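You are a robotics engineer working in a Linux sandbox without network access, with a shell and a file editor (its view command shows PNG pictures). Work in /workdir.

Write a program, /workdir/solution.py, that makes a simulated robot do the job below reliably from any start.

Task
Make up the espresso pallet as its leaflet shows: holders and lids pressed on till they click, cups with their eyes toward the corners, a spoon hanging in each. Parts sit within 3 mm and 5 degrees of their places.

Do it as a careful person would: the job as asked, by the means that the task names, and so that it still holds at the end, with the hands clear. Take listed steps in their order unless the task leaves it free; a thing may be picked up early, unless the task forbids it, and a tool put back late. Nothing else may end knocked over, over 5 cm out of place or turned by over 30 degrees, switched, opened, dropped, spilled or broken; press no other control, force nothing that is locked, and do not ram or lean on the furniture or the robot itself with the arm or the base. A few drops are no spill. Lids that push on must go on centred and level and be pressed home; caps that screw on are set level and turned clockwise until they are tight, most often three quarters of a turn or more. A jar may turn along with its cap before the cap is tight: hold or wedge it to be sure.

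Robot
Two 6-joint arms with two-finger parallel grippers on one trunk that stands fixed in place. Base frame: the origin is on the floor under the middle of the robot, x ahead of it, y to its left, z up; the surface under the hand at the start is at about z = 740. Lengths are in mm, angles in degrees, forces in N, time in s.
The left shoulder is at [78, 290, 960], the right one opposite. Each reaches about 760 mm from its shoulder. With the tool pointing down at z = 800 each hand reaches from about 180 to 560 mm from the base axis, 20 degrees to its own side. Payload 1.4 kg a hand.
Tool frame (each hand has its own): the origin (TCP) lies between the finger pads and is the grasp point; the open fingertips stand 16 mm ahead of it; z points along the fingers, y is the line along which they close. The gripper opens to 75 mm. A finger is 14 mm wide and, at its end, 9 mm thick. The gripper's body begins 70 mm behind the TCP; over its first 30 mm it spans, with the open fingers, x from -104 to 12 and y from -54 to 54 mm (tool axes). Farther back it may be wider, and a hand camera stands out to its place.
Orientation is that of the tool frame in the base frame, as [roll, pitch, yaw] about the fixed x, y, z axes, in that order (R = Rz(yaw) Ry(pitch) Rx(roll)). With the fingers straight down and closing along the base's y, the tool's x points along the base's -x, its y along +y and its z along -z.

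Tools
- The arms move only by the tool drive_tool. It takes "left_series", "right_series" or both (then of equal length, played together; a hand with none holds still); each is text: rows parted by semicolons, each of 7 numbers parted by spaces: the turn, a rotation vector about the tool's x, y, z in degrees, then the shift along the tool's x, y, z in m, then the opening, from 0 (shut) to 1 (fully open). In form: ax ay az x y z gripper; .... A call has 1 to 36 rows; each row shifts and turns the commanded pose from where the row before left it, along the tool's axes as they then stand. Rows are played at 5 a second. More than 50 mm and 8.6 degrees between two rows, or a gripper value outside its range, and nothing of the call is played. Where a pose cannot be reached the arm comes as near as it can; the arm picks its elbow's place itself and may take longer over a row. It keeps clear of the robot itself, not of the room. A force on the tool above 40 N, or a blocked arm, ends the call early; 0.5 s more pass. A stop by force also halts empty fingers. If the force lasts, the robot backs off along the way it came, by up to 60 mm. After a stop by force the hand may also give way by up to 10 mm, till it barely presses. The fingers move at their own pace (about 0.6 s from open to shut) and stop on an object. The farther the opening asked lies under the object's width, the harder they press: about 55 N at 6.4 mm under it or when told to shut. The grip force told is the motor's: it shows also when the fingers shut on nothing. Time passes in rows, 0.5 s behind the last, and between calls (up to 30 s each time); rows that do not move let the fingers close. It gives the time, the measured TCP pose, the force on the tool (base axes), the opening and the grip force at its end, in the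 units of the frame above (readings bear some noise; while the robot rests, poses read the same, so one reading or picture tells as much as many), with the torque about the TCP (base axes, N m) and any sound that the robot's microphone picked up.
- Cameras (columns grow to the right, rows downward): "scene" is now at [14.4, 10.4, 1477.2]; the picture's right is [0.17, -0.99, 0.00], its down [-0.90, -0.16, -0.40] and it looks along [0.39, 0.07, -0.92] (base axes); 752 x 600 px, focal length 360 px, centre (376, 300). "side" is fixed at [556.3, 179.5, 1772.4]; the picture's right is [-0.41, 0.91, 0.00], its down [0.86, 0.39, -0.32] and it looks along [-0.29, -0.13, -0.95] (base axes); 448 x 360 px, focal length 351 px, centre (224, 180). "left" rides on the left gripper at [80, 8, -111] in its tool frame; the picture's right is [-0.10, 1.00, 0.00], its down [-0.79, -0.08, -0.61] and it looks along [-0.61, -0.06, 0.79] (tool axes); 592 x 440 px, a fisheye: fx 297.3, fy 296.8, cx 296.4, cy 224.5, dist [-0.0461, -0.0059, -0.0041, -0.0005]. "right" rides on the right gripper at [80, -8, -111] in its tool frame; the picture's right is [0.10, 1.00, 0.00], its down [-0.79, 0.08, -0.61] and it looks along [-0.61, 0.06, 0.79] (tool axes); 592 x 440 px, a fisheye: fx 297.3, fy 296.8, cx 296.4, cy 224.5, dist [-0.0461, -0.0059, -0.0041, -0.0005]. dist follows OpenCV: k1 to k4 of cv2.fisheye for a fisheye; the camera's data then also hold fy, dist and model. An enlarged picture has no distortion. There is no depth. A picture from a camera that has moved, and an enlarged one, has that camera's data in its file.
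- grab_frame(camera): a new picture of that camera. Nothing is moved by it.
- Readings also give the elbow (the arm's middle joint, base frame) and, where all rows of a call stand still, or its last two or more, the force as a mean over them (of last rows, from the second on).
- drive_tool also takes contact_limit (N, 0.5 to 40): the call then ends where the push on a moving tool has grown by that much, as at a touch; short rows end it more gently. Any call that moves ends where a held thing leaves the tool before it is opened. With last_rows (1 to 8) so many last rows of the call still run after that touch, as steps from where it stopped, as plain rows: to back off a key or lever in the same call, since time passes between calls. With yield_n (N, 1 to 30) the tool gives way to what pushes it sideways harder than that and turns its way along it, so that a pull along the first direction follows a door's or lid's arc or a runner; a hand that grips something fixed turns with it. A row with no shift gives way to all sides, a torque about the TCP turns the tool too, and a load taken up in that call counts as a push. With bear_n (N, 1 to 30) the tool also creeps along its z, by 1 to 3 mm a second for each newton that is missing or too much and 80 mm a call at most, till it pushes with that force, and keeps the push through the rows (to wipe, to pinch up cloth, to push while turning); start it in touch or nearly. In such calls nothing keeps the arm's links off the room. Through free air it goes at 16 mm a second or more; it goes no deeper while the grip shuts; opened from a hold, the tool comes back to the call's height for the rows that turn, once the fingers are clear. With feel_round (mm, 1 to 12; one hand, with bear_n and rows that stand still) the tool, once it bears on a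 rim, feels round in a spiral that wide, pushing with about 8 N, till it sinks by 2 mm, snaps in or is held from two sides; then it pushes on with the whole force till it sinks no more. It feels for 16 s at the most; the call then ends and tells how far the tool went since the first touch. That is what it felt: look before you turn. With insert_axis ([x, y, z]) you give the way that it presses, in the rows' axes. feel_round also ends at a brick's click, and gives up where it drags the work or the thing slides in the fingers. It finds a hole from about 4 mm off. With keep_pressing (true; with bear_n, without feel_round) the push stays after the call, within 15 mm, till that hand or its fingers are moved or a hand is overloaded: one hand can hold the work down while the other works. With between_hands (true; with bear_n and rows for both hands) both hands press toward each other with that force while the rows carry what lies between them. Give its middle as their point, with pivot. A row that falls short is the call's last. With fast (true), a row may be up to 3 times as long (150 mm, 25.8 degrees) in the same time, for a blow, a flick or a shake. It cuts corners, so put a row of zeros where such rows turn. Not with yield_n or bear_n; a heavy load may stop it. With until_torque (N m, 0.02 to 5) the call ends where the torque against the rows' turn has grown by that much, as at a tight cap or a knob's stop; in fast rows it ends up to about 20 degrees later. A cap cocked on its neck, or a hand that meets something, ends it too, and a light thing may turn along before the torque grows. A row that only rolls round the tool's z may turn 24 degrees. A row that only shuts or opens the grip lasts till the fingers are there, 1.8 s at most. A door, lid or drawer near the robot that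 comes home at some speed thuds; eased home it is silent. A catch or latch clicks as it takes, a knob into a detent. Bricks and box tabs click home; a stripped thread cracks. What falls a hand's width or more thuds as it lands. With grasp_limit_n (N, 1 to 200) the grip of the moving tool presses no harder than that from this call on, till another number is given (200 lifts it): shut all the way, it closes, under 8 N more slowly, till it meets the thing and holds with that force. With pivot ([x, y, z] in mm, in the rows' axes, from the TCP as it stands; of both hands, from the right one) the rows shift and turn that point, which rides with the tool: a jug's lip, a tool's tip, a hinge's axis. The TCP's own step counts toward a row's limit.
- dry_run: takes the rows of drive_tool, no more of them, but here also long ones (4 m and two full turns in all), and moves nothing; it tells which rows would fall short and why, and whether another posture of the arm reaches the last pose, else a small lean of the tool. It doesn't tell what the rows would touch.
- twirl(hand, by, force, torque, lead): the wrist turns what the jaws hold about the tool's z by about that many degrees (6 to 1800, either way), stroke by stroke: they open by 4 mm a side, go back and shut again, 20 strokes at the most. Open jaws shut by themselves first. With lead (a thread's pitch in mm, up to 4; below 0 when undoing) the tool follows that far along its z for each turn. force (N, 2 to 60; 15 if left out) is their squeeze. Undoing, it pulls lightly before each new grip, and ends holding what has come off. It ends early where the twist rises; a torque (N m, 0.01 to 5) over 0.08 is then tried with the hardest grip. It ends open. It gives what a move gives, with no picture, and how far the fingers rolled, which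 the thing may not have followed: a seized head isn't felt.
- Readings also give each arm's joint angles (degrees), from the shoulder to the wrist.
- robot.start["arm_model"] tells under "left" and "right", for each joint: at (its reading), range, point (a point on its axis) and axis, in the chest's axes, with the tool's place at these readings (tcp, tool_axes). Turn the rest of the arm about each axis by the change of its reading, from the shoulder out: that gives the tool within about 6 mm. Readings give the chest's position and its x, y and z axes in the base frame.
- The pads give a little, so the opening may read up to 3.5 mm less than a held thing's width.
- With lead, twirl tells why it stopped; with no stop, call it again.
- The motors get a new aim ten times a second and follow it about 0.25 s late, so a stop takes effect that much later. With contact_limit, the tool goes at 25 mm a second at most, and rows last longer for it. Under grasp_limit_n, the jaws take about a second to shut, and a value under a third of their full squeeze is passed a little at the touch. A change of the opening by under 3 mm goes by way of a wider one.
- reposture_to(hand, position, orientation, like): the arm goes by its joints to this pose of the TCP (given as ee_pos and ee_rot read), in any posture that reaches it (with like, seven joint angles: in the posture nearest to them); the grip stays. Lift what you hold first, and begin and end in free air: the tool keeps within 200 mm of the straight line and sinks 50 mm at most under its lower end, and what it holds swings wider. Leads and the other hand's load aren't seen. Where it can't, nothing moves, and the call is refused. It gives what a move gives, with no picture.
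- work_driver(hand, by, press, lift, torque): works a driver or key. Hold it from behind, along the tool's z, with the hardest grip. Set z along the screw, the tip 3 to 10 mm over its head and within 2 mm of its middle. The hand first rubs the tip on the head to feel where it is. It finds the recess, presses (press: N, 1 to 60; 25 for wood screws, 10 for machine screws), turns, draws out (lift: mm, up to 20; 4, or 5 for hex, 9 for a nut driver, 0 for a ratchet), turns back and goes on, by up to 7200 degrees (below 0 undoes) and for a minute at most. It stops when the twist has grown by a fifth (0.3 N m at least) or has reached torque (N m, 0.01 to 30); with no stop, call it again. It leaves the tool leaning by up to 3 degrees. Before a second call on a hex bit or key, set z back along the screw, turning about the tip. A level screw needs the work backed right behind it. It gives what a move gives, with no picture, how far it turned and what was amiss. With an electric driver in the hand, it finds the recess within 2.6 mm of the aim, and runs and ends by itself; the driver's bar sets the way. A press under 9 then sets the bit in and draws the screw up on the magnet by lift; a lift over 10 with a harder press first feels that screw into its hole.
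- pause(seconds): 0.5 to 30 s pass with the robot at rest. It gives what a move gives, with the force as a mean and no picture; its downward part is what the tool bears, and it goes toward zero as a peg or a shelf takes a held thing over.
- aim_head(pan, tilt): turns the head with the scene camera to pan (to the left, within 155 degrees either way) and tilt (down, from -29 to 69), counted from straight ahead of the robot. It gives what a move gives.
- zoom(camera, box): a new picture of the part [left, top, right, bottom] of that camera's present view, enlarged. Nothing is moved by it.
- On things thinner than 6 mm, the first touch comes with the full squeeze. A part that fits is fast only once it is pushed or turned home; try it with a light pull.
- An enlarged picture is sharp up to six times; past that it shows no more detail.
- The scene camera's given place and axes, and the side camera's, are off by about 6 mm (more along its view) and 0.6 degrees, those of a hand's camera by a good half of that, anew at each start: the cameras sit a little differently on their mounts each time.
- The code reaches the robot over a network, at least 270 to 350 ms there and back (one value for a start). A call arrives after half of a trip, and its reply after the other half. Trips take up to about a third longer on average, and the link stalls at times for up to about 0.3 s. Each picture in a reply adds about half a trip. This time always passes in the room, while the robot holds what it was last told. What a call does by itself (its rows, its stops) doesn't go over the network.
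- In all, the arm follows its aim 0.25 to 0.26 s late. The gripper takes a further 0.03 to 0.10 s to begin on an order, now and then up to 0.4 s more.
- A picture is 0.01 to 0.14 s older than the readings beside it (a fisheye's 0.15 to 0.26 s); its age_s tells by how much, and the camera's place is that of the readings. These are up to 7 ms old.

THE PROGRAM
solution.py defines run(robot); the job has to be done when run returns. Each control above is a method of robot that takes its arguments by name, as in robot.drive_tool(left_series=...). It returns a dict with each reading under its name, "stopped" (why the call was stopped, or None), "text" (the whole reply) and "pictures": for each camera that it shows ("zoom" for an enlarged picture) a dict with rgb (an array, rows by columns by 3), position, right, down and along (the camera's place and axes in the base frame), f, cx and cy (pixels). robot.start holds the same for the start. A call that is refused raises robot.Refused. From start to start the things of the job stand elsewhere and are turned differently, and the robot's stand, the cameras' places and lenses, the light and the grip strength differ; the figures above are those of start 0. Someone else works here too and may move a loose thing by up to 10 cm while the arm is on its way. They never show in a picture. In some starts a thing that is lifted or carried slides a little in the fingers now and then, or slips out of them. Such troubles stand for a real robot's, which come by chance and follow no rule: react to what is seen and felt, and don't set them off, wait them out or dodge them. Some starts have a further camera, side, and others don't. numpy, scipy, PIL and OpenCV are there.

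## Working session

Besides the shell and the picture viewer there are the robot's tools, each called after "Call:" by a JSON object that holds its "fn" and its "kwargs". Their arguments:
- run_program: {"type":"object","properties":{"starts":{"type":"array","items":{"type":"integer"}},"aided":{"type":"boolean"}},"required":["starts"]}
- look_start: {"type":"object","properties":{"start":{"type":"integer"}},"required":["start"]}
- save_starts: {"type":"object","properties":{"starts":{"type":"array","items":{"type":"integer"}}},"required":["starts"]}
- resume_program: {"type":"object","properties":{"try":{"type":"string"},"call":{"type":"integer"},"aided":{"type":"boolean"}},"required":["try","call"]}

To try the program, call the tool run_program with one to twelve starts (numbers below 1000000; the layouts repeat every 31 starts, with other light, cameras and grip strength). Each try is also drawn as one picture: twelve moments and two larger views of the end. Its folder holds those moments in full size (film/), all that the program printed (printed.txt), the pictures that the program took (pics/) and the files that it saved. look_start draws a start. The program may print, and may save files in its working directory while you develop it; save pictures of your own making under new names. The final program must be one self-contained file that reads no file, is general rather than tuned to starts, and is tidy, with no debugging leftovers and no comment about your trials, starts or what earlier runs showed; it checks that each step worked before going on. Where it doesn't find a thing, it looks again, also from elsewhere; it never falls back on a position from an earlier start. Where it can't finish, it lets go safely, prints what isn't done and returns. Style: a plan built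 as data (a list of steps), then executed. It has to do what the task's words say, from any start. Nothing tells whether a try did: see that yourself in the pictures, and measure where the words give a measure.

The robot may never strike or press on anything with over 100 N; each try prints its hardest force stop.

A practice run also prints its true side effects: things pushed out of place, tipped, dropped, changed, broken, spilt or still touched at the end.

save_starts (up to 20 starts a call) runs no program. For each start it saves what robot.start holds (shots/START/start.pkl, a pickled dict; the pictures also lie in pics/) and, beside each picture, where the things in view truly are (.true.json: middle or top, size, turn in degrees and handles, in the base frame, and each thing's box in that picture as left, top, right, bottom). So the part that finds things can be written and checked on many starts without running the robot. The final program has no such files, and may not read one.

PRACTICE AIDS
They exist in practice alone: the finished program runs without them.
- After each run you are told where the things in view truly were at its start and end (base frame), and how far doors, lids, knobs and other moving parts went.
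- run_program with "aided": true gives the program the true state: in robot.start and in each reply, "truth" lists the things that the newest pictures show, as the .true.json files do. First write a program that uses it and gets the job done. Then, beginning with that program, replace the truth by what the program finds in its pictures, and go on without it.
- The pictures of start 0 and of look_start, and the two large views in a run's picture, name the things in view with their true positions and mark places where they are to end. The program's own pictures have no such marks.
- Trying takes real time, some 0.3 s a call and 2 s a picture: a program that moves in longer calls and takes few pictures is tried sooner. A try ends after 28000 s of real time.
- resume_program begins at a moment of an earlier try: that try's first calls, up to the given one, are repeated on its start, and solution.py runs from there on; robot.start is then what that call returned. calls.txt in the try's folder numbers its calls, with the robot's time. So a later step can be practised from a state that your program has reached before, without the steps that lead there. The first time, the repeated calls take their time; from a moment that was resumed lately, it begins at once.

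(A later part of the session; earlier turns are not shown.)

```bash
cd /workdir; wc -l src/*; cat src/c_parts.py src/g_plan.py
```

```text
   113 src/a_geom.py
   306 src/b_vision.py
   165 src/c_parts.py
   335 src/d_arm.py
   109 src/e_find.py
   143 src/f_bench.py
   308 src/g_plan.py
   434 src/h_work.py
   281 src/i_run.py
  2194 total
# ---------------------------------------------------------------- the parts' shapes
# A part's frame lies in the middle of its underside, x toward its eye or tab. A spoon's
# lies in the middle of its bowl, x across the bowl's flat. The plate's lies on its top.

TABLE = 740.0
PLATE_TOP = TABLE + 27.0
STUD = 43.0                         # from the plate's middle lines
HOLDER_FLOOR = 5.0
LID_SEAT = 67.5                     # a lid's lower edge over the cup's foot
EYE = shift(37.1, 0, 64.1)          # the mouth of the slot, in the cup's frame
HANG = 13.3                         # a hanging bowl's middle over the slot's mouth
SPOON_TIP = 66.9                    # under the bowl's middle
RACK_SLOTS = [shift(0, y, 62.0 + HANG) for y in (-57, -19, 19, 57)]
HUNG = EYE @ shift(z=HANG)          # a spoon, in the cup's frame
SIGNS = list(itertools.product((1, -1), repeat=2))
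CORNERS = [standing(i * STUD, j * STUD, 0, bearing([i, j])) for i, j in SIGNS]     # x toward the corner

HOLDER_RING = placed([Solid(lathe([(28, 0), (28, 11.4)]), 'green', 'holder')])
HOLDER_LINES = placed([Solid(lathe([(22.55, 11.7)]), 'any', 'holder', flat=True),
                       Solid(lathe([(5.4, HOLDER_FLOOR - 0.4)]), 'any', 'holder', 1, flat=True)])
PRONG = Solid(np.r_[box((22.6, 28), (-2.85, 2.85), (11.3,)), box((22.2,), (-2.85, 2.85), (19.8,)),
                    box((24.6, 26.7), (-2.85, 2.85), (24.7,))], 'green', 'holder', 1.5)
PRONGS = [(PRONG, turn(2, 90 * k)) for k in range(4)]

CUP_BODY = placed([
    Solid(lathe([(19.9, 2), (24.05, 51.9)]), 'blue'),
    Solid(lathe([(24.8, 51.9), (25.8, 64.1)]), 'any', step=3),
    Solid(lathe([(24.85, 64.1), (26, 77.7), (25.7, 78)]), 'any', step=3),
    Solid(lathe([(24.25, 78.1)]), 'dark', flat=True)])
EYE_PLAN = np.r_[box((26.5, 41.3), (-7.9, 7.9), (0,)), box((42.3,), (-6.9, 6.9), (0,))]
CUP_EYE = placed([
    Solid(np.r_[box((22,), (-7.9, 7.9), (51.9, 64.1)), EYE_PLAN + [0, 0, 51.9], EYE_PLAN + [0, 0, 64.1]],
          'any', step=1.2),
    Solid(EYE_PLAN + [0, 0, 64.15], 'any', step=1.2, flat=True),
    Solid(box((34.75, 39.45), (-4.4, 4.4), (64.2,)), 'dark', step=0.8, flat=True)])

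LID_BODY = placed([Solid(lathe([(29.45, 0), (29.5, 11), (27.8, 12.9)]), 'blue', 'lid'),
                   Solid(lathe([(26, 11), (26, 14.7)]), 'blue', 'lid')])
LID_TAB = placed([Solid(np.vstack([lathe([(r, 15.9)], x, y * side, 16) for side in (1, -1)
                                   for r, x, y in ((2.4, -1.55, 2.6), (4.6, 16.35, 0.4))]),
                        'pale', step=0.8, flat=True)])

BOWL = Solid(np.vstack([lathe([(math.cos(a), math.sin(a))], count=16)
                        for a in np.linspace(-1.45, 1.45, 19)]) * [2.5, 9.8, 15.1],
             'any', 'spoon', 1.2)
SHANK, SHANK_END = (
    Solid(np.vstack([box((-0.8, 0.8), (-w, w), (z,)) for w, z in profile]), 'any', 'spoon', step)
    for step, profile in ((1.2, ((1.7, -14), (3.1, -50), (3.2, -57), (2.75, -62.4), (1.3, -66))),
                          (0.3, ((1.9, -64), (0.9, -SPOON_TIP)))))

RACK_FRAME = placed([
    Solid(box((-10.3, 10.3), (-76, 76), (50.2, 62)), 'any', step=5),
    Solid(box((-17.9, 17.9), (-81.9, 81.9), (0, 5.5)), 'any', step=5),
    Solid(box((-31.6, 31.6), (-69.8, 69.8), (-0.5, 4.2)), 'dark', step=5),
    *(Solid(box((-11.6, 11.6), (76.2 * s, 81.9 * s), (5.5, 62)), 'any', step=5) for s in (1, -1))])

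PLATE_SHEET = placed([Solid(box((-84.6, 84.6), (-84.6, 84.6), (-0.5, 0)), 'any', step=4)])
STUD_HEAD = Solid(lathe([(5, 0), (5, 3), (3.8, 4)], count=24), 'any', step=1.5)
SCREW_HEAD = Solid(lathe([(3.2, 0), (3, 1.6)], count=16), 'any', step=2)
PLATE_HEADS = [(head, shift(i * at, j * at)) for i, j in SIGNS
               for head, at in ((STUD_HEAD, STUD), (SCREW_HEAD, 72))]


LEAFLET_SHEET = [(Solid(box((0, 2), (-214, 214), (0, 304)), 'light', step=10), turn(1, 30))]
LEAFLET_STAND = placed([Solid(np.r_[box((-8, 170), (-222, 222), (0,)),
                                    box((146, 170), (-222, 222), (268,))])])
BOARD_EDGE = np.array([150.0, 860.0])                       # x and z; the board carries the arms
BOARD = placed([Solid(box((-80, BOARD_EDGE[0] + 6), (-450, 450), (790, BOARD_EDGE[1])))])


@dataclass(eq=False)
class Kind:
    """What parts of one sort have in common."""
    name: str
    body: list                      # the pieces that show where it is
    marks: list                     # the pieces that show how it is turned
    bulk: list                      # plain shapes round it, to keep clear of
    period: float                   # the turn after which it looks the same
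    middle: float                   # the height of its middle
    radius: float                   # of a ball round that middle
    count: int = 4
    foot: float = TABLE             # the height of its frame when it stands on the table
    width: float = 0.0              # across the grip
    tips: float = 0.0               # how far down the fingertips go to grip it
    force: float = 200.0            # the most that the grip may press with, in N
    rough: list = None              # the pieces to search the bench for, if not the body
    lines: list = ()                # more of its edges, for the last touch to a fit

    def __post_init__(self):
        self.rough = self.rough or self.body
        self.whole = self.body + self.marks + list(self.lines)
        self.marks_alone = silent(self.body) + self.marks
        self.skin = np.vstack([apply(at, solid.points[::1 + len(solid.points) // 70])
                               for solid, at in self.bulk])


HOLDER = Kind('holder', HOLDER_RING, PRONGS, placed([Solid(lathe([(28.5, 0), (28.5, 25)], count=20))]),
              period=90, middle=10, radius=33, width=56, tips=3.7, lines=HOLDER_LINES)
CUP = Kind('cup', CUP_BODY, CUP_EYE,
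           placed([Solid(lathe([(20, 0), (26, 60), (26, 78)], count=20)), CUP_EYE[0][0]]),
           period=360, middle=45, radius=50, width=51, tips=57)
LID = Kind('lid', LID_BODY, LID_TAB,
           placed([Solid(lathe([(29.6, 0), (29.6, 11), (26, 14.8), (21, 16)], count=24))]),
           period=360, middle=8, radius=31, width=59, tips=4)
SPOON = Kind('spoon', placed([BOWL, SHANK, SHANK_END]), [], placed([BOWL, SHANK]), period=180, middle=-26,
             radius=43, width=19, tips=-9, force=12, rough=placed([Solid(BOWL.points, 'dark', step=4)]))
RACK = Kind('rack', RACK_FRAME, [], RACK_FRAME, period=180, middle=45, radius=95, count=1,
            rough=RACK_FRAME[:3])
PLATE = Kind('plate', PLATE_SHEET + PLATE_HEADS, [],
             placed([Solid(box(*[np.linspace(-85, 85, 5)] * 2, (-27, -2)))]) + PLATE_HEADS[::2],
             period=90, middle=0, radius=120, count=1, foot=PLATE_TOP, rough=PLATE_SHEET)
LEAFLET = Kind('leaflet', LEAFLET_SHEET, [], LEAFLET_STAND, period=360, middle=130, radius=300, count=1)


class Part:
    """A thing on the bench. It moves with its `base`, a part or an arm, if it has one."""

    def __init__(self, kind, offset=SAME, base=None):
        self.kind, self.offset, self.base = kind, offset, base
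        self.seat = offset              # where it was meant to sit on its base, or stood at first
        self.lost = base is None        # its place is not known
        self.handled = False            # a hand has moved it
        self.marks_seen = False         # its last sighting showed how it is turned
        self.wanted = False             # it is where it belongs

    def rest(self, pose, base):
        self.base, self.lost = base, False
        self.offset = pose if base is None else inv(base.pose) @ pose

    @property
    def pose(self):
        return self.offset if self.base is None else self.base.pose @ self.offset

    @pose.setter
    def pose(self, pose):
        self.rest(pose, self.base)

    @property
    def root(self):
        return self.base.root if isinstance(self.base, Part) else self

    @property
    def middle(self):
        return apply(self.pose, [0, 0, self.kind.middle])


def moved(model, pose):
    return [(solid, pose @ at) for solid, at in model]


def bulk_of(parts):
    return [piece for part in parts for piece in moved(part.kind.bulk, part.pose)]


def gaps(points, solids, enough=30.0):
    """How far each point is from the nearest of the solids, up to `enough`."""
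    least = np.full(len(points), enough)
    middles, radii = balls_round(solids)
    nears = cdist(middles, points) < radii[:, None] + enough
    for i in np.flatnonzero(nears.any(1)):
        (solid, at), near = solids[i], nears[i]
        least[near] = np.minimum(least[near], solid.distance((points[near] - at[:3, 3]) @ at[:3, :3]))
    return least


# ---------------------------------------------------------------- grasps and ways

HOVER = 36.0                        # the hand looks from this far over a grasp
PITCHES = (0, 8, -8, 16, -16, 24, -24, 31, 38, 45, 49, 53)
LOOKOUT = shift(x=-15, z=-115)      # the tool, from the middle of a thing that it looks over
LIFTS = {HOLDER: 30.0, CUP: 42.0, LID: 32.0, SPOON: 82.0}       # to come clear of a seat
DROPS = (8, 15, 22, 29, 46)         # a spoon is let go this far over its seat
PINCHES = ((0, 0, 0, 0), (2, -2, 0, 0), (2, 2, 0, 0), (1.5, 0, 2.5, 0), (3, 2, 2.5, 0),     # of a spoon: cost, aside,
           (14, 0, 0, 13), (14, 0, 0, -13), (22, 0, 0, 22), (22, 0, 0, -22))                # higher, askew
ASTRIDE = (15.0, 27.0)              # the opening round a spoon's top: across its flat, across its edges
OUT_OF_REACH = 100                  # the cost of a move that cannot be made
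SAFE = 20.0                         # kept from all things on the way


def tips_at(height, heading, pitch):
    """The tool with the lower corner of its fingertips on the z axis, at that height."""
    return hand_pose((0, 0, height), heading, pitch) @ shift(-1 - 8 * math.sin(math.radians(pitch)), 0, -TIP)


@functools.cache
def grasps_of(kind):
    """The tool's poses in a part's frame that hold it between the fingertips: (cost, pose)."""
    grasps = []
    for heading, pitch in itertools.product(range(0, 360, 180 if kind is SPOON else 15), PITCHES):
        cost = abs(pitch - 4) / 14
        if kind is SPOON:
            grasps += [(cost + extra, hand_pose((0, 0, 0), heading + askew, pitch)
                        @ shift(aside, 0, -TIP - kind.tips - higher)) for extra, aside, higher, askew in PINCHES]
        elif {CUP: abs(wrap(heading, 180)) <= 45, HOLDER: abs(wrap(heading, 90)) != 30}.get(kind, True):
            grasps.append((cost + 3 * (kind is CUP and abs(wrap(heading)) < 90), tips_at(kind.tips, heading, pitch)))
    return grasps


def lean_of(spoon, upright):
    """How far a spoon's top leans toward the x and the y of that pose."""
    return np.degrees(np.arcsin(spoon.pose[:3, 2] @ upright[:3, :2]))


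def opening_for(kind):
    return min(FULL_OPENING, kind.width + (9 if kind is SPOON else 18))


def loose_opening(kind):
    return kind.width + (6 if kind is SPOON else 10)


def nearby(solids, pose):
    return [(solid, at) for solid, at in solids
            if norm(apply(at, solid.middle)[:2] - pose[:2, 3]) < solid.radius + 260]


@dataclass
class Move:
    """One arm takes a part with this grasp, and sets it at `offset` on `base`."""
    arm: Arm
    part: Part
    grasp: np.ndarray               # the tool in the part's frame
    base: Part
    offset: np.ndarray
    drop: float = 0.0               # how far over its seat it is let go
    cost: float = 0.0

    @property
    def goal(self):
        return self.offset if self.base is None else self.base.pose @ self.offset

    def tools(self):
        """Where the tool is to take the part, and where it is to leave it."""
        return self.part.pose @ self.grasp, raised(self.goal, self.drop) @ self.grasp


def cheapest(moves):
    return min((move for move in moves if move.cost < np.inf), key=lambda move: move.cost, default=None)


class Planner:
    """Chooses arms, grasps and ways that keep clear of the bench's things."""

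    def __init__(self, bench, arms):
        self.bench, self.arms = bench, arms
        self.shunned = []           # (arm, tool pose, cost) where something did not work

    def strain(self, arm, tool, lift):
        """How awkward it is to hold the tool there and to lift it; inf where it cannot."""
        room = arm.room(tool)
        if room > 4:
            room = min(room, arm.room(raised(tool, lift)) + 2)
        body = arm.body_room(tool) if room > 4 else -np.inf
        if body < -8:
            return np.inf
        return 20 / room + max(0, 20 - body) / 8 + sum(
            cost for other, pose, cost in self.shunned if other is arm and norm(to_twist(inv(pose) @ tool)) < 12)

    @staticmethod
    def blindness(kind, base, tool):
        """How ill the hand's camera shows a seat from there: at a slant, or from behind the lid."""
        pitch = math.degrees(math.asin(-tool[2, 0]))
        if base is None:
            return 0
        if kind is not SPOON:
            return max(0, pitch - 31) / 3
        if base.kind is CUP and tool[:3, 1] @ base.pose[:3, 1] > 0:
            return 1 + max(0, pitch) ** 2 / 60
        return 0

    def squeeze(self, kind, tool, opening, solids):
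        """How tight it is for the hand there; inf where it would touch something."""
        skin = hand_skin(opening)
        if kind is SPOON:
            skin = np.r_[skin, hand_skin(kind.width)[:2 * len(FINGER_SKIN)]]
        else:
            skin[:, 2] = np.minimum(skin[:, 2], TIP - 5)
        points, near = apply(tool, skin), skin[:, 2] > -25
        gap = np.minimum(gaps(points, solids, 20.0), points[:, 2] - TABLE)
        least = min(gap[near].min() + (1.7 if kind is SPOON else 0), gap[~near].min() - 5)
        return 8 / least if least > 2.5 else np.inf

    def grasps(self, kind, start, solids, base=None):
        """The ways to take a part that stands at `start` on that base: (cost, arm, grasp), best first."""
        found = []
        solids = nearby(solids, start) + moved(kind.bulk[1:] if kind is CUP else [], start)
        for arm, (cost, grasp) in itertools.product(self.arms, grasps_of(kind)):
            cost += self.strain(arm, levelled(start, start[2, 3]) @ grasp, max(HOVER, LIFTS[kind]))
            if cost < np.inf and arm.room(start @ grasp) > 2:
                cost += 2 * self.blindness(kind, base, start @ grasp)
                found.append((cost + self.squeeze(kind, start @ grasp, opening_for(kind), solids), arm, grasp))
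        return sorted((item for item in found if item[0] < np.inf), key=lambda item: item[0])

    def best_move(self, part, grasps, base, offset, solids, limit=np.inf):
        """The best move of a part to a place with one of the grasps, or None."""
        kind, best = part.kind, None
        goal = offset if base is None else base.pose @ offset
        solids = nearby(solids, goal)
        for (first, arm, grasp), angle in itertools.product(grasps, range(0, 360, kind.period)):
            if first + 1 >= limit:
                break
            seated = goal @ turn(2, angle) @ grasp
            for drop in DROPS if kind is SPOON else (0,):
                tool = raised(seated, drop)
                cost = first + self.blindness(kind, base, tool) + max(0, drop - DROPS[0]) / 7
                if cost + 1 < limit:
                    cost += self.strain(arm, tool, LIFTS[kind] - drop)
                if cost + 1 < limit:
                    cost += self.squeeze(kind, tool, loose_opening(kind), solids)
                    if cost < limit:
                        limit, best = cost, Move(arm, part, grasp, base, offset @ turn(2, angle), drop, cost)
        return best

    def best_straddle(self, spoon, axis):
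        """The best pose astride a hanging spoon's top, the fingers closing along that axis, as a move."""
        goal, solids, moves = spoon.base.pose @ HUNG, nearby(self.bench.obstacles(spoon), spoon.pose), []
        for arm, heading, pitch in itertools.product(self.arms, (180,) if axis else (90, -90), PITCHES[:-2]):
            grasp = tips_at(8.5, heading, pitch)
            cost = abs(pitch - 12) / 14 + self.strain(arm, goal @ grasp, HOVER)
            if cost < np.inf:
                cost += self.squeeze(SPOON, goal @ grasp, ASTRIDE[axis], solids)
            moves.append(Move(arm, spoon, grasp, spoon.base, HUNG, 0, cost))
        return cheapest(moves)

    def best_shove(self, handles, motion):
        """The best move that takes one of the handles through a small level motion, or None."""
        moves = [Move(arm, handle, grasp, None, motion @ handle.pose, 0,
                      cost + self.strain(arm, motion @ handle.pose @ grasp, HOVER)) for handle in handles
                 for cost, arm, grasp in self.grasps(handle.kind, handle.pose, self.bench.obstacles(handle))]
        return cheapest(moves)

    def plate_shift(self):
        """The shift that the plate needs for its cups' eyes to be clear of the robot's board, or None."""
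        bench, plate = self.bench, self.bench.plate
        lack = BOARD_EDGE[0] + 50 - min((plate.pose @ corner @ EYE)[0, 3] for corner in CORNERS)
        others = [part for part in bench.parts if part.root is not plate]
        shifts = (turn(2, swing) @ shift(x=length) @ turn(2, -swing)
                  for length in np.arange(min(lack, 42 - apart(plate.pose, plate.seat)), 12, -5) for swing in (0, 20, -20))
        return next((motion for motion in shifts if bench.room_for(PLATE, motion @ plate.pose, others) > 8), None)

    def clearings(self, part):
        """Free places on the table, within easy reach."""
        bench = self.bench
        spots = grid(700, 25) + [0, 0, TABLE]
        spots = spots[(spots @ bench.table[:, :3].T + bench.table[:, 3]).max(1) < 0]
        room = gaps(spots + [0, 0, 12], bench.obstacles(part), 85.0)
        reach = np.hypot(spots[:, 0] - SHOULDER[0], abs(spots[:, 1]) - SHOULDER[1])
        awkward = abs(reach - 370) / 4 + abs(spots[:, 1]) / 20 - room
        chosen = []
        for i in np.argsort(awkward):
            if room[i] > part.kind.radius + 14 and spots[i, 0] > 260 and len(chosen) < 6 \
                    and all(norm(spots[i] - other) > 60 for other in chosen):
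                chosen.append(spots[i])
        return chosen

    def rests(self, part):
        """Places where the part may be set down on its way: (base, offset)."""
        if part.kind is SPOON:
            slots = [(cup, HUNG) for cup in self.bench.all_of(CUP)]
            slots = [(rack, slot) for rack in self.bench.all_of(RACK) for slot in RACK_SLOTS] + slots
            return [(base, slot) for base, slot in slots
                    if all(apart(base.pose @ slot, spoon.pose) > 15 for spoon in self.bench.all_of(SPOON))]
        return [(None, standing(*spot, yaw)) for spot in self.clearings(part)
                for yaw in np.arange(0, part.kind.period, 30)]

    def hardship(self, spoons, cup, solids):
        """How hard it would be to hang the spoons straight in that cup, all told."""
        moves = [self.best_move(spoon, self.grasps(SPOON, spoon.pose, solids), cup, HUNG, solids)
                 for spoon in spoons]
        return sum(move.cost if move else OUT_OF_REACH for move in moves)

    def replaceable(self, free):
        """The hung spoons whose eye one of the free spoons could get to."""
        return [spoon for spoon in self.bench.all_of(SPOON) if spoon not in free
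                and self.hardship(free, spoon.base, self.bench.obstacles(spoon, *free)) < OUT_OF_REACH * len(free)]

    def next_move(self, parts, base, offset):
        """The move that brings one of the parts to the place, or else nearer to it."""
        best, least, grasps = None, np.inf, {}
        for part in parts:
            solids = self.bench.obstacles(part)
            grasps[part] = self.grasps(part.kind, part.pose, solids, part.base)
            best = self.best_move(part, grasps[part], base, offset, solids, least) or best
            least = best.cost if best else least
        if least < 11 or (best and apart(best.part.pose, best.goal) < 15):
            return best
        part = min(parts, key=lambda p: grasps[p][0][0] if grasps[p] else np.inf)
        solids = self.bench.obstacles(part)
        for rest in self.rests(part):
            move = self.best_move(part, grasps[part], *rest, solids, least - 6)
            onward = move and self.best_move(part, self.grasps(part.kind, move.goal, solids, move.base),
                                             base, offset, solids, least - move.cost - 3)
            if onward:
                best, least = move, move.cost + onward.cost + 3
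            if least < 13:
                break
        return best

    def lookouts(self, arms, part, heading=None):
        """Poses high over the part, best first and each from another side: (arm, pose).

        They show a cup's eye; a spoon is seen aslant from outside, which shows its lean both ways.
        """
        cup = next((p for p in (part, part.base) if p and p.kind is CUP), None)
        hung = any(member.kind is SPOON for member in self.bench.group_of(part))
        solids, skin = nearby(self.bench.obstacles(), part.pose), hand_skin(FULL_OPENING)
        views, taken = [], []
        for arm, swing, pitch, lean in itertools.product(arms, range(-180, 180, 15), (-10, 0, 12, 25, 40, 55),
                                                         (0, 18, 36)):
            facing = swing + (arm.heading if heading is None else heading)
            tool = hand_pose(part.middle, facing, pitch) @ LOOKOUT
            tool = raised(tool, max(0, TABLE + 125 - tool[2, 3]))
            outward = standing(*apply(tool, CAMERA_AT), bearing(part.middle - arm.shoulder))
            tool = outward @ turn(1, -lean) @ inv(outward) @ tool
            cost = abs(swing) / 70 + abs(pitch - 25 * hung) / 15 + lean / 12 + min(apart(arm.pose, tool), 300) / 100
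            if cup:
                behind = math.cos(math.radians(facing - yaw_of(cup.pose)))
                cost += max(14 * (behind + 0.6), -3 * (behind + 0.6)) if hung \
                    else max(0, behind - 0.2) * (4 + pitch / 6)
            if not lean or arm.would_see(tool, part.middle):
                views.append((cost + self.strain(arm, tool, 0), facing, arm, tool))
        for cost, facing, arm, tool in sorted(views, key=lambda view: view[0]):
            if cost < np.inf and all(abs(wrap(facing - other)) > 40 for other in taken) \
                    and gaps(apply(tool, skin), solids).min() > 12:
                taken.append(facing)
                yield arm, tool

    def overlook(self, arm, point, heading, pitch=0.0):
        """A pose well over all things that the arm can reach, as near as may be to the one asked for."""
        solids, skin = self.bench.obstacles(), hand_skin(FULL_OPENING)
        for lean, swing in sorted(itertools.product((0, -10, 10, 20, 30), (0, -25, 25, -50, 50)), key=norm):
            tool = standing(*point[:2], TABLE, heading + swing) @ turn(1, -lean) \
                @ hand_pose((0, 0, point[2] - TABLE), 0, pitch)
            if self.strain(arm, tool, 0) < np.inf and gaps(apply(tool, skin), solids, 50.0).min() > 40:
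                return tool
        return None

    def way(self, arm, goal):
        """Poses that lead up, across and down to the goal."""
        start, load = arm.pose, arm.load
        skin = hand_skin(max(arm.opening, arm.width))
        if load:
            skin = np.vstack([skin, apply(load.offset, load.kind.skin)])
        solids = self.bench.obstacles(load)

        def gap(pose):
            points = apply(pose, skin)
            return min(gaps(points, solids).min(), points[:, 2].min() - TABLE, arm.body_room(pose) + 5)

        ways = []
        for height in min(start[2, 3], goal[2, 3]) + np.array([0, 25, 50, 80, 110, 150, 190]):
            for inward in (0, 1):
                tops = [raised(pose, max(0, height - pose[2, 3])) for pose in (start, goal)]
                across = arm.swing(*tops)
                if inward:
                    middle = hand_pose((330, np.mean([top[1, 3] for top in tops]), height), -20 * arm.side)
                    across = arm.swing(tops[0], middle) + arm.swing(middle, tops[1])
                least = min(gap(pose) for pose in across)
                up = [between(start, across[0], share) for share in (0.3, 0.6, 1)]
                down = [between(across[-1], goal, share) for share in (0.4, 0.7, 1)]
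                for end, poses in ((start, up), (goal, down)):
                    tightest = min(gap(pose) for pose in poses)
                    if tightest < min(gap(end), SAFE) - 4:
                        least = min(least, tightest)
                ways.append((least, up + across + across[-1:] + down))
                if least >= SAFE:
                    return ways[-1][1]
        least, poses = max(ways, key=lambda item: item[0])
        if least < 4:
            raise Trouble(f'no clear way for the {arm.name} arm')
        return poses
```

```bash
cd /workdir; cat src/h_work.py
```

```text
# ---------------------------------------------------------------- seeing from close by

class Eyes:
    """Finds parts, standing or held, with a hand's camera."""

    def __init__(self, bench):
        self.bench = bench

    def take_bearings(self, arm, picture):
        """Finds where the camera is among the things, and so how far the arm's readings are off."""
        eye = picture.pose[:3, 3]
        near = [part for part in self.bench.parts if part.kind in (PLATE, HOLDER, CUP, LID)
                and norm(part.middle - eye) < 420]
        if not near:
            return
        frame = shift(*picture.on_level(picture.centre - [0, 120], TABLE))
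        model = [piece for part in near for piece in moved(part.kind.body, inv(frame) @ part.pose)]
        hiders = arm.hiders() + self.bench.board
        fit = best_shift(picture, model, turns_of(frame, (0, -3, 3, -6, 6)),
                         48 if len(arm.views) < 2 else 24, hiders)
        for reach in (14, 6):
            fit = picture.fit(model, fit.pose, (15, 15, 15, 4, 4, 4), hiders, reach)
        if fit.score > 0.5 and fit.matched > 100:
            arm.calibrate(frame @ inv(fit.pose) @ picture.pose)

    def sight(self, arm, part, reach, focus=None, afresh=False):
        """Finds a part anew, and before it what it stands on. Returns whether it was seen.

        With `afresh` it is not taken for granted that the part sits as it should.
        """
        kind, focus = part.kind, part.middle if focus is None else focus
        if part.base is None:
            size, tilt = (80, 1.5) if kind in (PLATE, RACK) else (kind.radius + reach + 4, 0.7)
            turns = turns_of(SAME, (0, -3.5, 3.5) if kind is RACK and reach > 10 else (0,))
            part.lost = not self.refit(arm, part, arm.look(focus, size), shift(*focus), reach,
                                       (5, 5, 5, tilt, tilt, 2), afresh, turns)
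            if part.lost:
                raise Trouble(f'the {kind.name} is not where it was')
            return True
        self.sight(arm, part.base, reach, focus)
        if kind is SPOON:
            return self.sight_spoon(arm, part, afresh)
        give = 2.0 if afresh else 0.2
        return self.refit(arm, part, arm.look(part.middle, kind.radius + 8), shift(*part.middle), 4,
                          (2, 2, give, give, give, 2), afresh)

    def sight_spoon(self, arm, part, afresh):
        """Finds how a spoon leans and is twisted in its slot. Returns whether it was seen."""
        picture, mouth, before = arm.look(part.middle, SPOON.radius + 8), shift(z=-HANG), part.offset
        hiders = arm.hiders() + self.bench.obstacles(part)
        if len(picture.outline(SPOON.body, part.pose, hiders)[0]) < 45:
            return not afresh
        if not afresh and self.refit(arm, part, picture, part.pose @ mouth, 1, (0.4, 0.7, 0.6, 0.7, 0.3, 1), False):
            return True
        part.offset = part.seat
        if self.refit(arm, part, picture, part.pose @ mouth, 3, (0.7, 0.7, 0.5, 2, 2, 4), True,
                      leans(np.arange(-7.5, 8, 2.5), range(-9, 10, 3))):
            twists = {angle: picture.fit(SPOON.body, part.pose @ turn(2, angle), (0.7, 0.7, 0.5, 1, 1, 1), hiders,
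                                         1.5, part.pose @ mouth) for angle in range(-12, 13, 3)}
            part.pose = twists[max(twists, key=lambda angle: twists[angle].score - abs(angle) / 250)].pose
            if picture.fit(placed([BOWL]), part.pose, [0.1] * 6, hiders, 1.5).score > 0.52:
                return True
        part.offset = before
        return False

    def refit(self, arm, part, picture, frame, reach, doubt, afresh, variants=(SAME,)):
        """Fits the part, with all that it carries, to the picture. Returns whether it is there."""
        kind, bench = part.kind, self.bench
        hiders = arm.hiders() + bench.obstacles(*bench.group_of(part))
        doubt = (*doubt[:5], 0.01) if kind.marks else doubt
        fit = locate(picture, bench.model_of(part, 'body'), part.pose, frame, reach, doubt, hiders, variants)
        if not fit.confirms(part.pose):
            return False
        pose = self.turned(picture, part, fit.pose, arm.hiders() + bench.obstacles(part), afresh)
        part.pose = picture.fit(bench.model_of(part, 'whole'), pose, np.minimum(doubt, 2), hiders, 1.5,
                                frame).pose
        return True

    @staticmethod
    def turned(picture, part, pose, hiders, afresh):
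        """The pose, turned as the part's marks show, if they do."""
        for span in (12, part.kind.period / 2)[:1 + afresh] if part.kind.marks else ():
            found = fit_turn(picture, part.kind, pose, span, hiders)
            part.marks_seen = found is not None
            if part.marks_seen:
                return found
        return pose

    def stays(self, arm, part, focus):
        """Whether the part still stands where it did."""
        hiders = arm.hiders() + self.bench.obstacles(*self.bench.group_of(part))
        return self.bench.shows(arm.look(focus, 80), part, self.bench.model_of(part, 'body'), hiders)

    def strays(self, arm, part):
        """How far across the view the part has gone from where it was seen."""
        picture = arm.look(part.middle, part.kind.radius + 14)
        hiders = arm.hiders() + self.bench.obstacles(part, part.base)
        view = unit(part.middle - picture.pose[:3, 3])
        fit = locate(picture, part.kind.body, part.pose, shift(*part.middle), 10, (3, 3, 3, 1, 1, 0.01), hiders)
        return norm(np.cross(view, (fit.pose - part.pose)[:3, 3])) if fit.score > 0.5 else np.inf

    def sight_load(self, arm, give=0.3, lifted=True):
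        """Finds how the part lies in the fingers; `give` is how far off that may be, if it has not slid.

        Returns whether it was seen.
        """
        part, kind = arm.load, arm.load.kind
        if not arm.holds():
            raise Trouble(f'the {kind.name} has left the fingers')
        picture = arm.look(part.middle, kind.radius + 12)
        hiders = arm.hiders() + self.bench.obstacles(part)
        frame = standing(*apply(arm.pose, [0, 0, 10]), arm.heading)
        doubt = give * np.array([1, 0.5, 1, 0.4, 1, 0.01])
        fit = picture.fit(kind.body, part.pose, doubt, hiders, 2.5, frame)
        for search in [self.rolled] * (kind is SPOON) + [self.slid] * lifted:
            other = search(picture, kind, fit.pose, frame, hiders) if fit.score < 0.93 else fit
            if other.score > max(fit.score + 0.07, 0.58) and other.matched > max(fit.matched, 30):
                fit, doubt = other, (1, 0.5, 1, 2, 2, 0.01)
        if fit.score < 0.45 or fit.matched < 20:
            return False
        pose = self.turned(picture, part, fit.pose, hiders, kind is not CUP)
        part.pose = picture.fit(kind.whole, pose, np.minimum(doubt, 2), hiders, 1.5, frame).pose
        return True

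    @staticmethod
    def rolled(picture, kind, pose, frame, hiders):
        """The best fit of a spoon that the closing fingers have rolled over toward one of them."""
        return locate(picture, kind.body, pose, frame, 1, (1, 0.5, 1, 1.5, 1, 0.01), hiders,
                      leans((0,), range(-14, 15, 2)))

    @staticmethod
    def slid(picture, kind, pose, frame, hiders):
        """The best fit of a held part that has slid along the pads and swung between them."""
        def merit(fit):
            change = to_twist(inv(frame) @ fit.pose @ inv(pose) @ frame)
            return fit.score - norm(change[:3]) / 80 - norm(change[3:]) / 300

        swings = [frame @ swing @ inv(frame) @ pose for swing in leans(range(-24, 25, 4))]
        starts = [best_shift(picture, kind.body, [swung], 9, hiders, frame[:3, [0, 2, 1]].T, 0.08) for swung in swings]
        starts = sorted(starts, key=merit)[-4:] + [Fit(swung) for swung in swings[5:8]]
        return max((picture.fit(kind.body, start.pose, (1.5, 0.7, 1.5, 2, 3, 0.01), hiders, 2.5, frame)
                    for start in starts), key=merit)


# ---------------------------------------------------------------- picking up and setting down

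CLEAR = {HOLDER: 9.0, CUP: 24.0, LID: 15.0, SPOON: 60.0}        # just over its seat's highest point
NUDGES = (0, 0, 1.2, -1.2, 2.2)     # outward from a slot's middle, try by try
FLANKING = (5.5, 18.5)              # the opening that just leaves a spoon's top free
TOUCH = 7.0                         # N
PRESSES = (6, 9, 12, 15, 18, 22, 26)


class Hands:
    """Moves the arms, and the parts with them."""

    def __init__(self, robot, bench):
        self.bench, self.eyes = bench, Eyes(bench)
        self.arms = [Arm(robot, name, bench.hear) for name in SIDES]
        self.planner = Planner(bench, self.arms)
        self.ends = []              # where the part last picked was, and was to go: (base, offset)
        self.surveyed = set()       # the parts that were checked since a hand last touched any

    def park(self, arm):
        aside = hand_pose((260, 470 * arm.side, 1000), 20 * arm.side)
        if apart(arm.pose, aside) > 40:
            arm.follow(self.planner.way(arm, aside))

    def travel(self, arm, goal):
        for other in self.arms:
            if other is not arm:
                self.park(other)
        arm.follow(self.planner.way(arm, goal))

    def limbs(self):
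        return [piece for arm in self.arms for piece in arm.limbs()]

    def calibrate(self, arm):
        """Looks at the bench from several sides to learn how far the arm's readings are off."""
        bench = self.bench
        middle = bench.plate.pose[:3, 3]
        own = np.mean([part.middle for part in bench.parts if part.kind in (HOLDER, CUP, LID)
                       and (part.middle[1] - middle[1]) * arm.side > 0] or [middle], 0)
        shifts = []
        for point, swing, pitch, height in ((middle, 0, 5, 930), (middle, 70, 5, 900), (own, 60, 10, 920),
                                            (own, 0, 30, 930), (own, -65, 0, 900), (middle, -70, -5, 900)):
            heading = bearing(point - arm.shoulder) + swing
            point = np.r_[np.clip(point[0], 320, 460), point[1], height]
            view = self.planner.overlook(arm, point, heading, pitch)
            if view is None:
                continue
            self.travel(arm, view)
            picture = arm.look()
            found, score = arm.find_fingers(picture)
            if score > 0.5:
                shifts.append(found)
                arm.mount_shift = np.median(shifts, 0)
            picture.pose = arm.pose @ arm.mount(arm.errors)
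            self.eyes.take_bearings(arm, picture)
        if len(arm.views) < 3:
            raise Trouble(f'the {arm.name} camera does not show the bench as it should')

    def reach_round(self, arm, part, opening, target):
        """Brings the open hand round the part by sight; `target` tells where the tool is to be."""
        arm.opening = opening
        self.surveyed.clear()
        self.travel(arm, raised(target(), HOVER))
        for reach, height, within in ((12, 12, 2), (4, 0, 1.3)):
            if not self.eyes.sight(arm, part, reach) and height:
                raise Trouble(f'the {part.kind.name} is not to be seen')
            tool = target()
            arm.settle(raised(tool, arm.pose[2, 3] - tool[2, 3]), 2.5, tries=1)
            arm.settle(raised(tool, height), within)

    def take_hold(self, move):
        """Grips the part. Returns how it lies in the hand."""
        arm, part, kind = move.arm, move.part, move.part.kind
        self.reach_round(arm, part, opening_for(kind), lambda: move.tools()[0])
        for _ in range(3 * (kind is SPOON)):
            if arm.push > TOUCH:
                arm.drive([raised(arm.aim, 2.5)] * 2)
            aside = (inv(arm.pose) @ part.pose)[1, 3] if self.eyes.sight(arm, part, 3) else 0
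            if abs(aside) < 0.7:
                break
            arm.drive([arm.aim @ shift(y=aside)] * 2)
        arm.grip(kind.force)
        if not -5 < arm.width - kind.width < 3:
            raise Trouble(f'the fingers missed the {kind.name}')
        offset = inv(arm.pose) @ part.pose
        return shift(y=-offset[1, 3]) @ offset

    def pick(self, move):
        arm, part, kind, base = move.arm, move.part, move.part.kind, move.part.base
        offset = self.take_hold(move)
        self.ends = [(base, part.seat if base else part.offset), (move.base, move.offset)]
        start = base.pose @ part.seat if kind is SPOON else part.pose
        part.base, part.offset, part.handled, arm.load = arm, offset, True, part
        if kind is SPOON:
            self.eyes.sight_load(arm, 1, lifted=False)
        tool = start @ inv(part.offset) if kind is SPOON else arm.pose
        arm.go([arm.aim_for(raised(tool, height)) for height in (3, LIFTS[kind])], 11, 4)
        if base and not self.eyes.stays(arm, base, start[:3, 3]):
            arm.drive([arm.aim_for(tool)], 5, contact_limit=20)
            self.let_go(arm, start, base)
            raise Trouble(f'the {kind.name} does not come out of the {base.kind.name}')
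        self.eyes.sight_load(arm, 1 if kind is SPOON else 3)

    def straighten(self, move, axis):
        """Flanks a hanging spoon's top with the fingers, and eases it over till it no longer leans along that axis."""
        arm, part = move.arm, move.part
        self.reach_round(arm, part, ASTRIDE[axis], lambda: move.tools()[1])
        arm.grip(4, FLANKING[axis])
        for _ in range(8):
            lean = lean_of(part, move.goal)[axis] if self.eyes.sight_spoon(arm, part, True) else 0
            if abs(lean) < 1.4:
                break
            arm.drive([shift(*move.goal[:3, axis] * np.clip(-0.35 * lean, -1, 1)) @ arm.aim], 0.5)
        arm.open(ASTRIDE[axis])
        arm.lift(HOVER)

    def shove(self, move, motion):
        """Grips a holder or a lid, and takes it and its base through a small level motion. A lid is left home."""
        arm, handle = move.arm, move.part
        offset = self.take_hold(move)
        end = motion @ handle.pose @ inv(offset)
        arm.drive([arm.aim_for(end)], 3, 1.5)
        arm.settle(end, 1 if handle.kind is LID else 4)
        handle.base.pose = motion @ handle.base.pose
        if handle.kind is LID:
            self.press(arm, handle, handle.pose, offset)
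        arm.relax()
        arm.open(loose_opening(handle.kind))
        arm.lift(HOVER)

    def line_up(self, move, nudge):
        """Brings the held part just over its place, by sight."""
        arm, part, kind = move.arm, move.part, move.part.kind
        foot = shift(z=-SPOON_TIP) if kind is SPOON else SAME
        for look in range(4):
            if not self.eyes.sight(arm, move.base, 4 if look else 14, move.goal[:3, 3]) and not look:
                raise Trouble(f'the {move.base.kind.name} is not as it was')
            if not self.eyes.sight_load(arm):
                raise Trouble(f'the {kind.name} does not lie in the fingers as it should')
            self.check_room(move)
            over = shift(*move.base.pose[:3, 0] * nudge) @ move.goal @ shift(z=CLEAR[kind])
            miss = to_twist(inv(over @ foot) @ part.pose @ foot)
            tool = over @ inv(part.offset)
            if miss[2] > 3:
                arm.settle(raised(tool, miss[2]), 2.5, tries=1)
            arm.step_to(raised(tool, 2 * (miss[2] > 8)))
            if arm.push > 2 * TOUCH:
                arm.lift(20)
                raise Trouble(f'the {kind.name} meets something over its place')
            if norm(miss[:2]) < 1.6 and abs(miss[2]) < 4.5 and norm(miss[3:]) < 1.3:
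                return

    def check_room(self, move):
        """Makes sure that the hand can still go down with the part, as that now lies in it."""
        arm, part = move.arm, move.part
        tool = raised(move.goal, move.drop) @ inv(part.offset)
        points = apply(tool, hand_skin(loose_opening(part.kind)))
        if arm.room(tool) < 0.5 or gaps(points, nearby(self.bench.obstacles(part), tool)).min() < -1.5:
            raise Trouble(f'the hand has no room with the {part.kind.name} lying so in it')

    def lower(self, move, end, step=2.0):
        """Lowers the part step by step till it bears, snaps or is `end` over its place. Returns its height.

        Only the upward force counts, as that along a stretched arm is mostly the joints' friction.
        A soft wrist gives way before the force shows, so a hand that lags bears too.
        """
        arm, part = move.arm, move.part
        for _ in range(30):
            height = part.pose[2, 3] - move.goal[2, 3]
            if not arm.holds():
                raise Trouble(f'the {part.kind.name} has left the fingers')
            if 'snap' in arm.heard or height < end + 0.7 or arm.push > TOUCH or arm.lag > 5:
                break
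            arm.drive([shift(*move.goal[:3, 2] * -min(step, height - end)) @ arm.aim], 4)
        if arm.push > TOUCH / 2 or arm.lag > 5:
            arm.relax()
        return height

    def touch_down(self, move, depth):
        """Goes down in one run, to `depth` under the part's place at the most, till something is felt."""
        arm = move.arm
        arm.drive([raised(arm.aim, move.goal[2, 3] - depth - move.part.pose[2, 3])], 3, contact_limit=TOUCH)

    def press(self, arm, part, goal, offset):
        """Presses the part, which lies at `offset` in the hand, harder and harder till it is home."""
        tool, pops = goal @ inv(offset), arm.heard.count('pop')
        for force in PRESSES:
            if self.bench.is_fast(part) or arm.heard.count('pop') > pops or apart(arm.pose, tool) > 4.5:
                break
            arm.bear(raised(tool, arm.pose[2, 3] - tool[2, 3]), force, offset)

    def thread(self, move):
        """Feels a spoon's tip into its slot, looks whether it went in, and lowers it on.

        A tip that misses the slot tips the light cup long before a force shows, so the lid is watched.
        """
        arm, part = move.arm, move.part
        lids = [other for other in self.bench.group_of(move.base) if other.kind is LID]

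        def sinks(depth):
            end = SPOON_TIP - HANG - depth
            return self.lower(move, end, 1.7) < end + 2.5 and all(self.eyes.strays(arm, lid) < 3 for lid in lids)

        if not all(sinks(depth) for depth in (0.8, 2.5, 4.5, 7.5)):
            return False
        for aside in (1, -1, 0) if move.drop < DROPS[-1] else ():
            if all(sinks(depth) for depth in (10, 12.5, 15, 18)):
                arm.step_to(raised(move.goal, move.drop) @ inv(part.offset))
                break
            arm.step_to(move.goal @ shift(0, aside, SPOON_TIP - HANG - 7) @ inv(part.offset))
        return True

    def seat(self, move):
        """Takes the part down into its place. Returns whether it may be let go there."""
        arm, kind = move.arm, move.part.kind
        arm.heard = []
        if kind is SPOON:
            return self.thread(move)
        self.touch_down(move, 0 if kind is CUP else 1)
        if kind is CUP:
            return self.lower(move, 1) < 5
        if self.lower(move, 0) < 6:
            self.press(arm, move.part, move.goal, move.part.offset)
            arm.relax()
        return 'snap' in arm.heard

    def set_down(self, move):
        arm, part, kind = move.arm, move.part, move.part.kind
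        self.travel(arm, raised(move.goal, LIFTS[kind]) @ inv(part.offset))
        if move.base is None:
            self.eyes.sight_load(arm)
            arm.settle(raised(move.goal, 20) @ inv(part.offset), 2)
            arm.heard = []
            self.touch_down(move, 15)
            self.lower(move, -15)
            return self.let_go(arm, levelled(part.pose, TABLE), None)
        for nudge in NUDGES if kind is SPOON else (0, 0, 0):
            self.line_up(move, nudge)
            if self.seat(move):
                self.let_go(arm, move.goal, move.base)
                part.seat = move.offset
                return None
            arm.lift(move.goal[2, 3] + CLEAR[kind] + 3 - part.pose[2, 3])
        raise Trouble(f'the {kind.name} does not go home')

    def let_go(self, arm, pose, base):
        part, arm.load = arm.load, None
        arm.open(loose_opening(part.kind))
        part.rest(pose, base)
        arm.lift(HOVER)

    def put_away(self, arm):
        """Tries to set the held part down properly: where it came from, or at another free place."""
        part, solids = arm.load, self.bench.obstacles(arm.load)
        moves = (self.planner.best_move(part, [(0, arm, inv(part.offset))], *place, solids)
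                 for place in self.ends[:1] + self.planner.rests(part))
        for move in itertools.islice(filter(None, moves), 3):
            try:
                self.set_down(move)
            except Trouble:
                arm.wait()
            if not arm.holds():
                return

    def lay_down(self, arm):
        """Leaves whatever the hand holds on a free place of the table, however it lies in the fingers."""
        part = arm.load
        lowest = apply(arm.pose, np.r_[hand_skin(arm.width), apply(part.offset, part.kind.skin)])[:, 2].min()
        tools = [standing(*spot, yaw) @ shift(*-part.middle[:2], -lowest) @ arm.pose
                 for spot in self.planner.clearings(part) for yaw in range(0, 360, 30)]
        self.travel(arm, raised(min(tools, key=lambda tool: self.planner.strain(arm, tool, 30), default=arm.pose), 30))
        arm.drive([raised(arm.aim, -50)], 3, contact_limit=TOUCH)
        self.let_go(arm, levelled(part.pose, TABLE), None)
        part.lost = True

    def empty(self, arm):
        """Gets the hand free and clear, whatever it was about."""
        arm.wait()
        part = arm.load
        if arm.holds():
            self.put_away(arm)
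        if arm.holds():
            self.lay_down(arm)
        elif arm.load:
            arm.load = None
            part.rest(levelled(part.pose, TABLE), None)
            part.lost = True
        if arm.opening == 0:
            arm.open(min(FULL_OPENING, arm.width + 10))
        self.park(arm)
```

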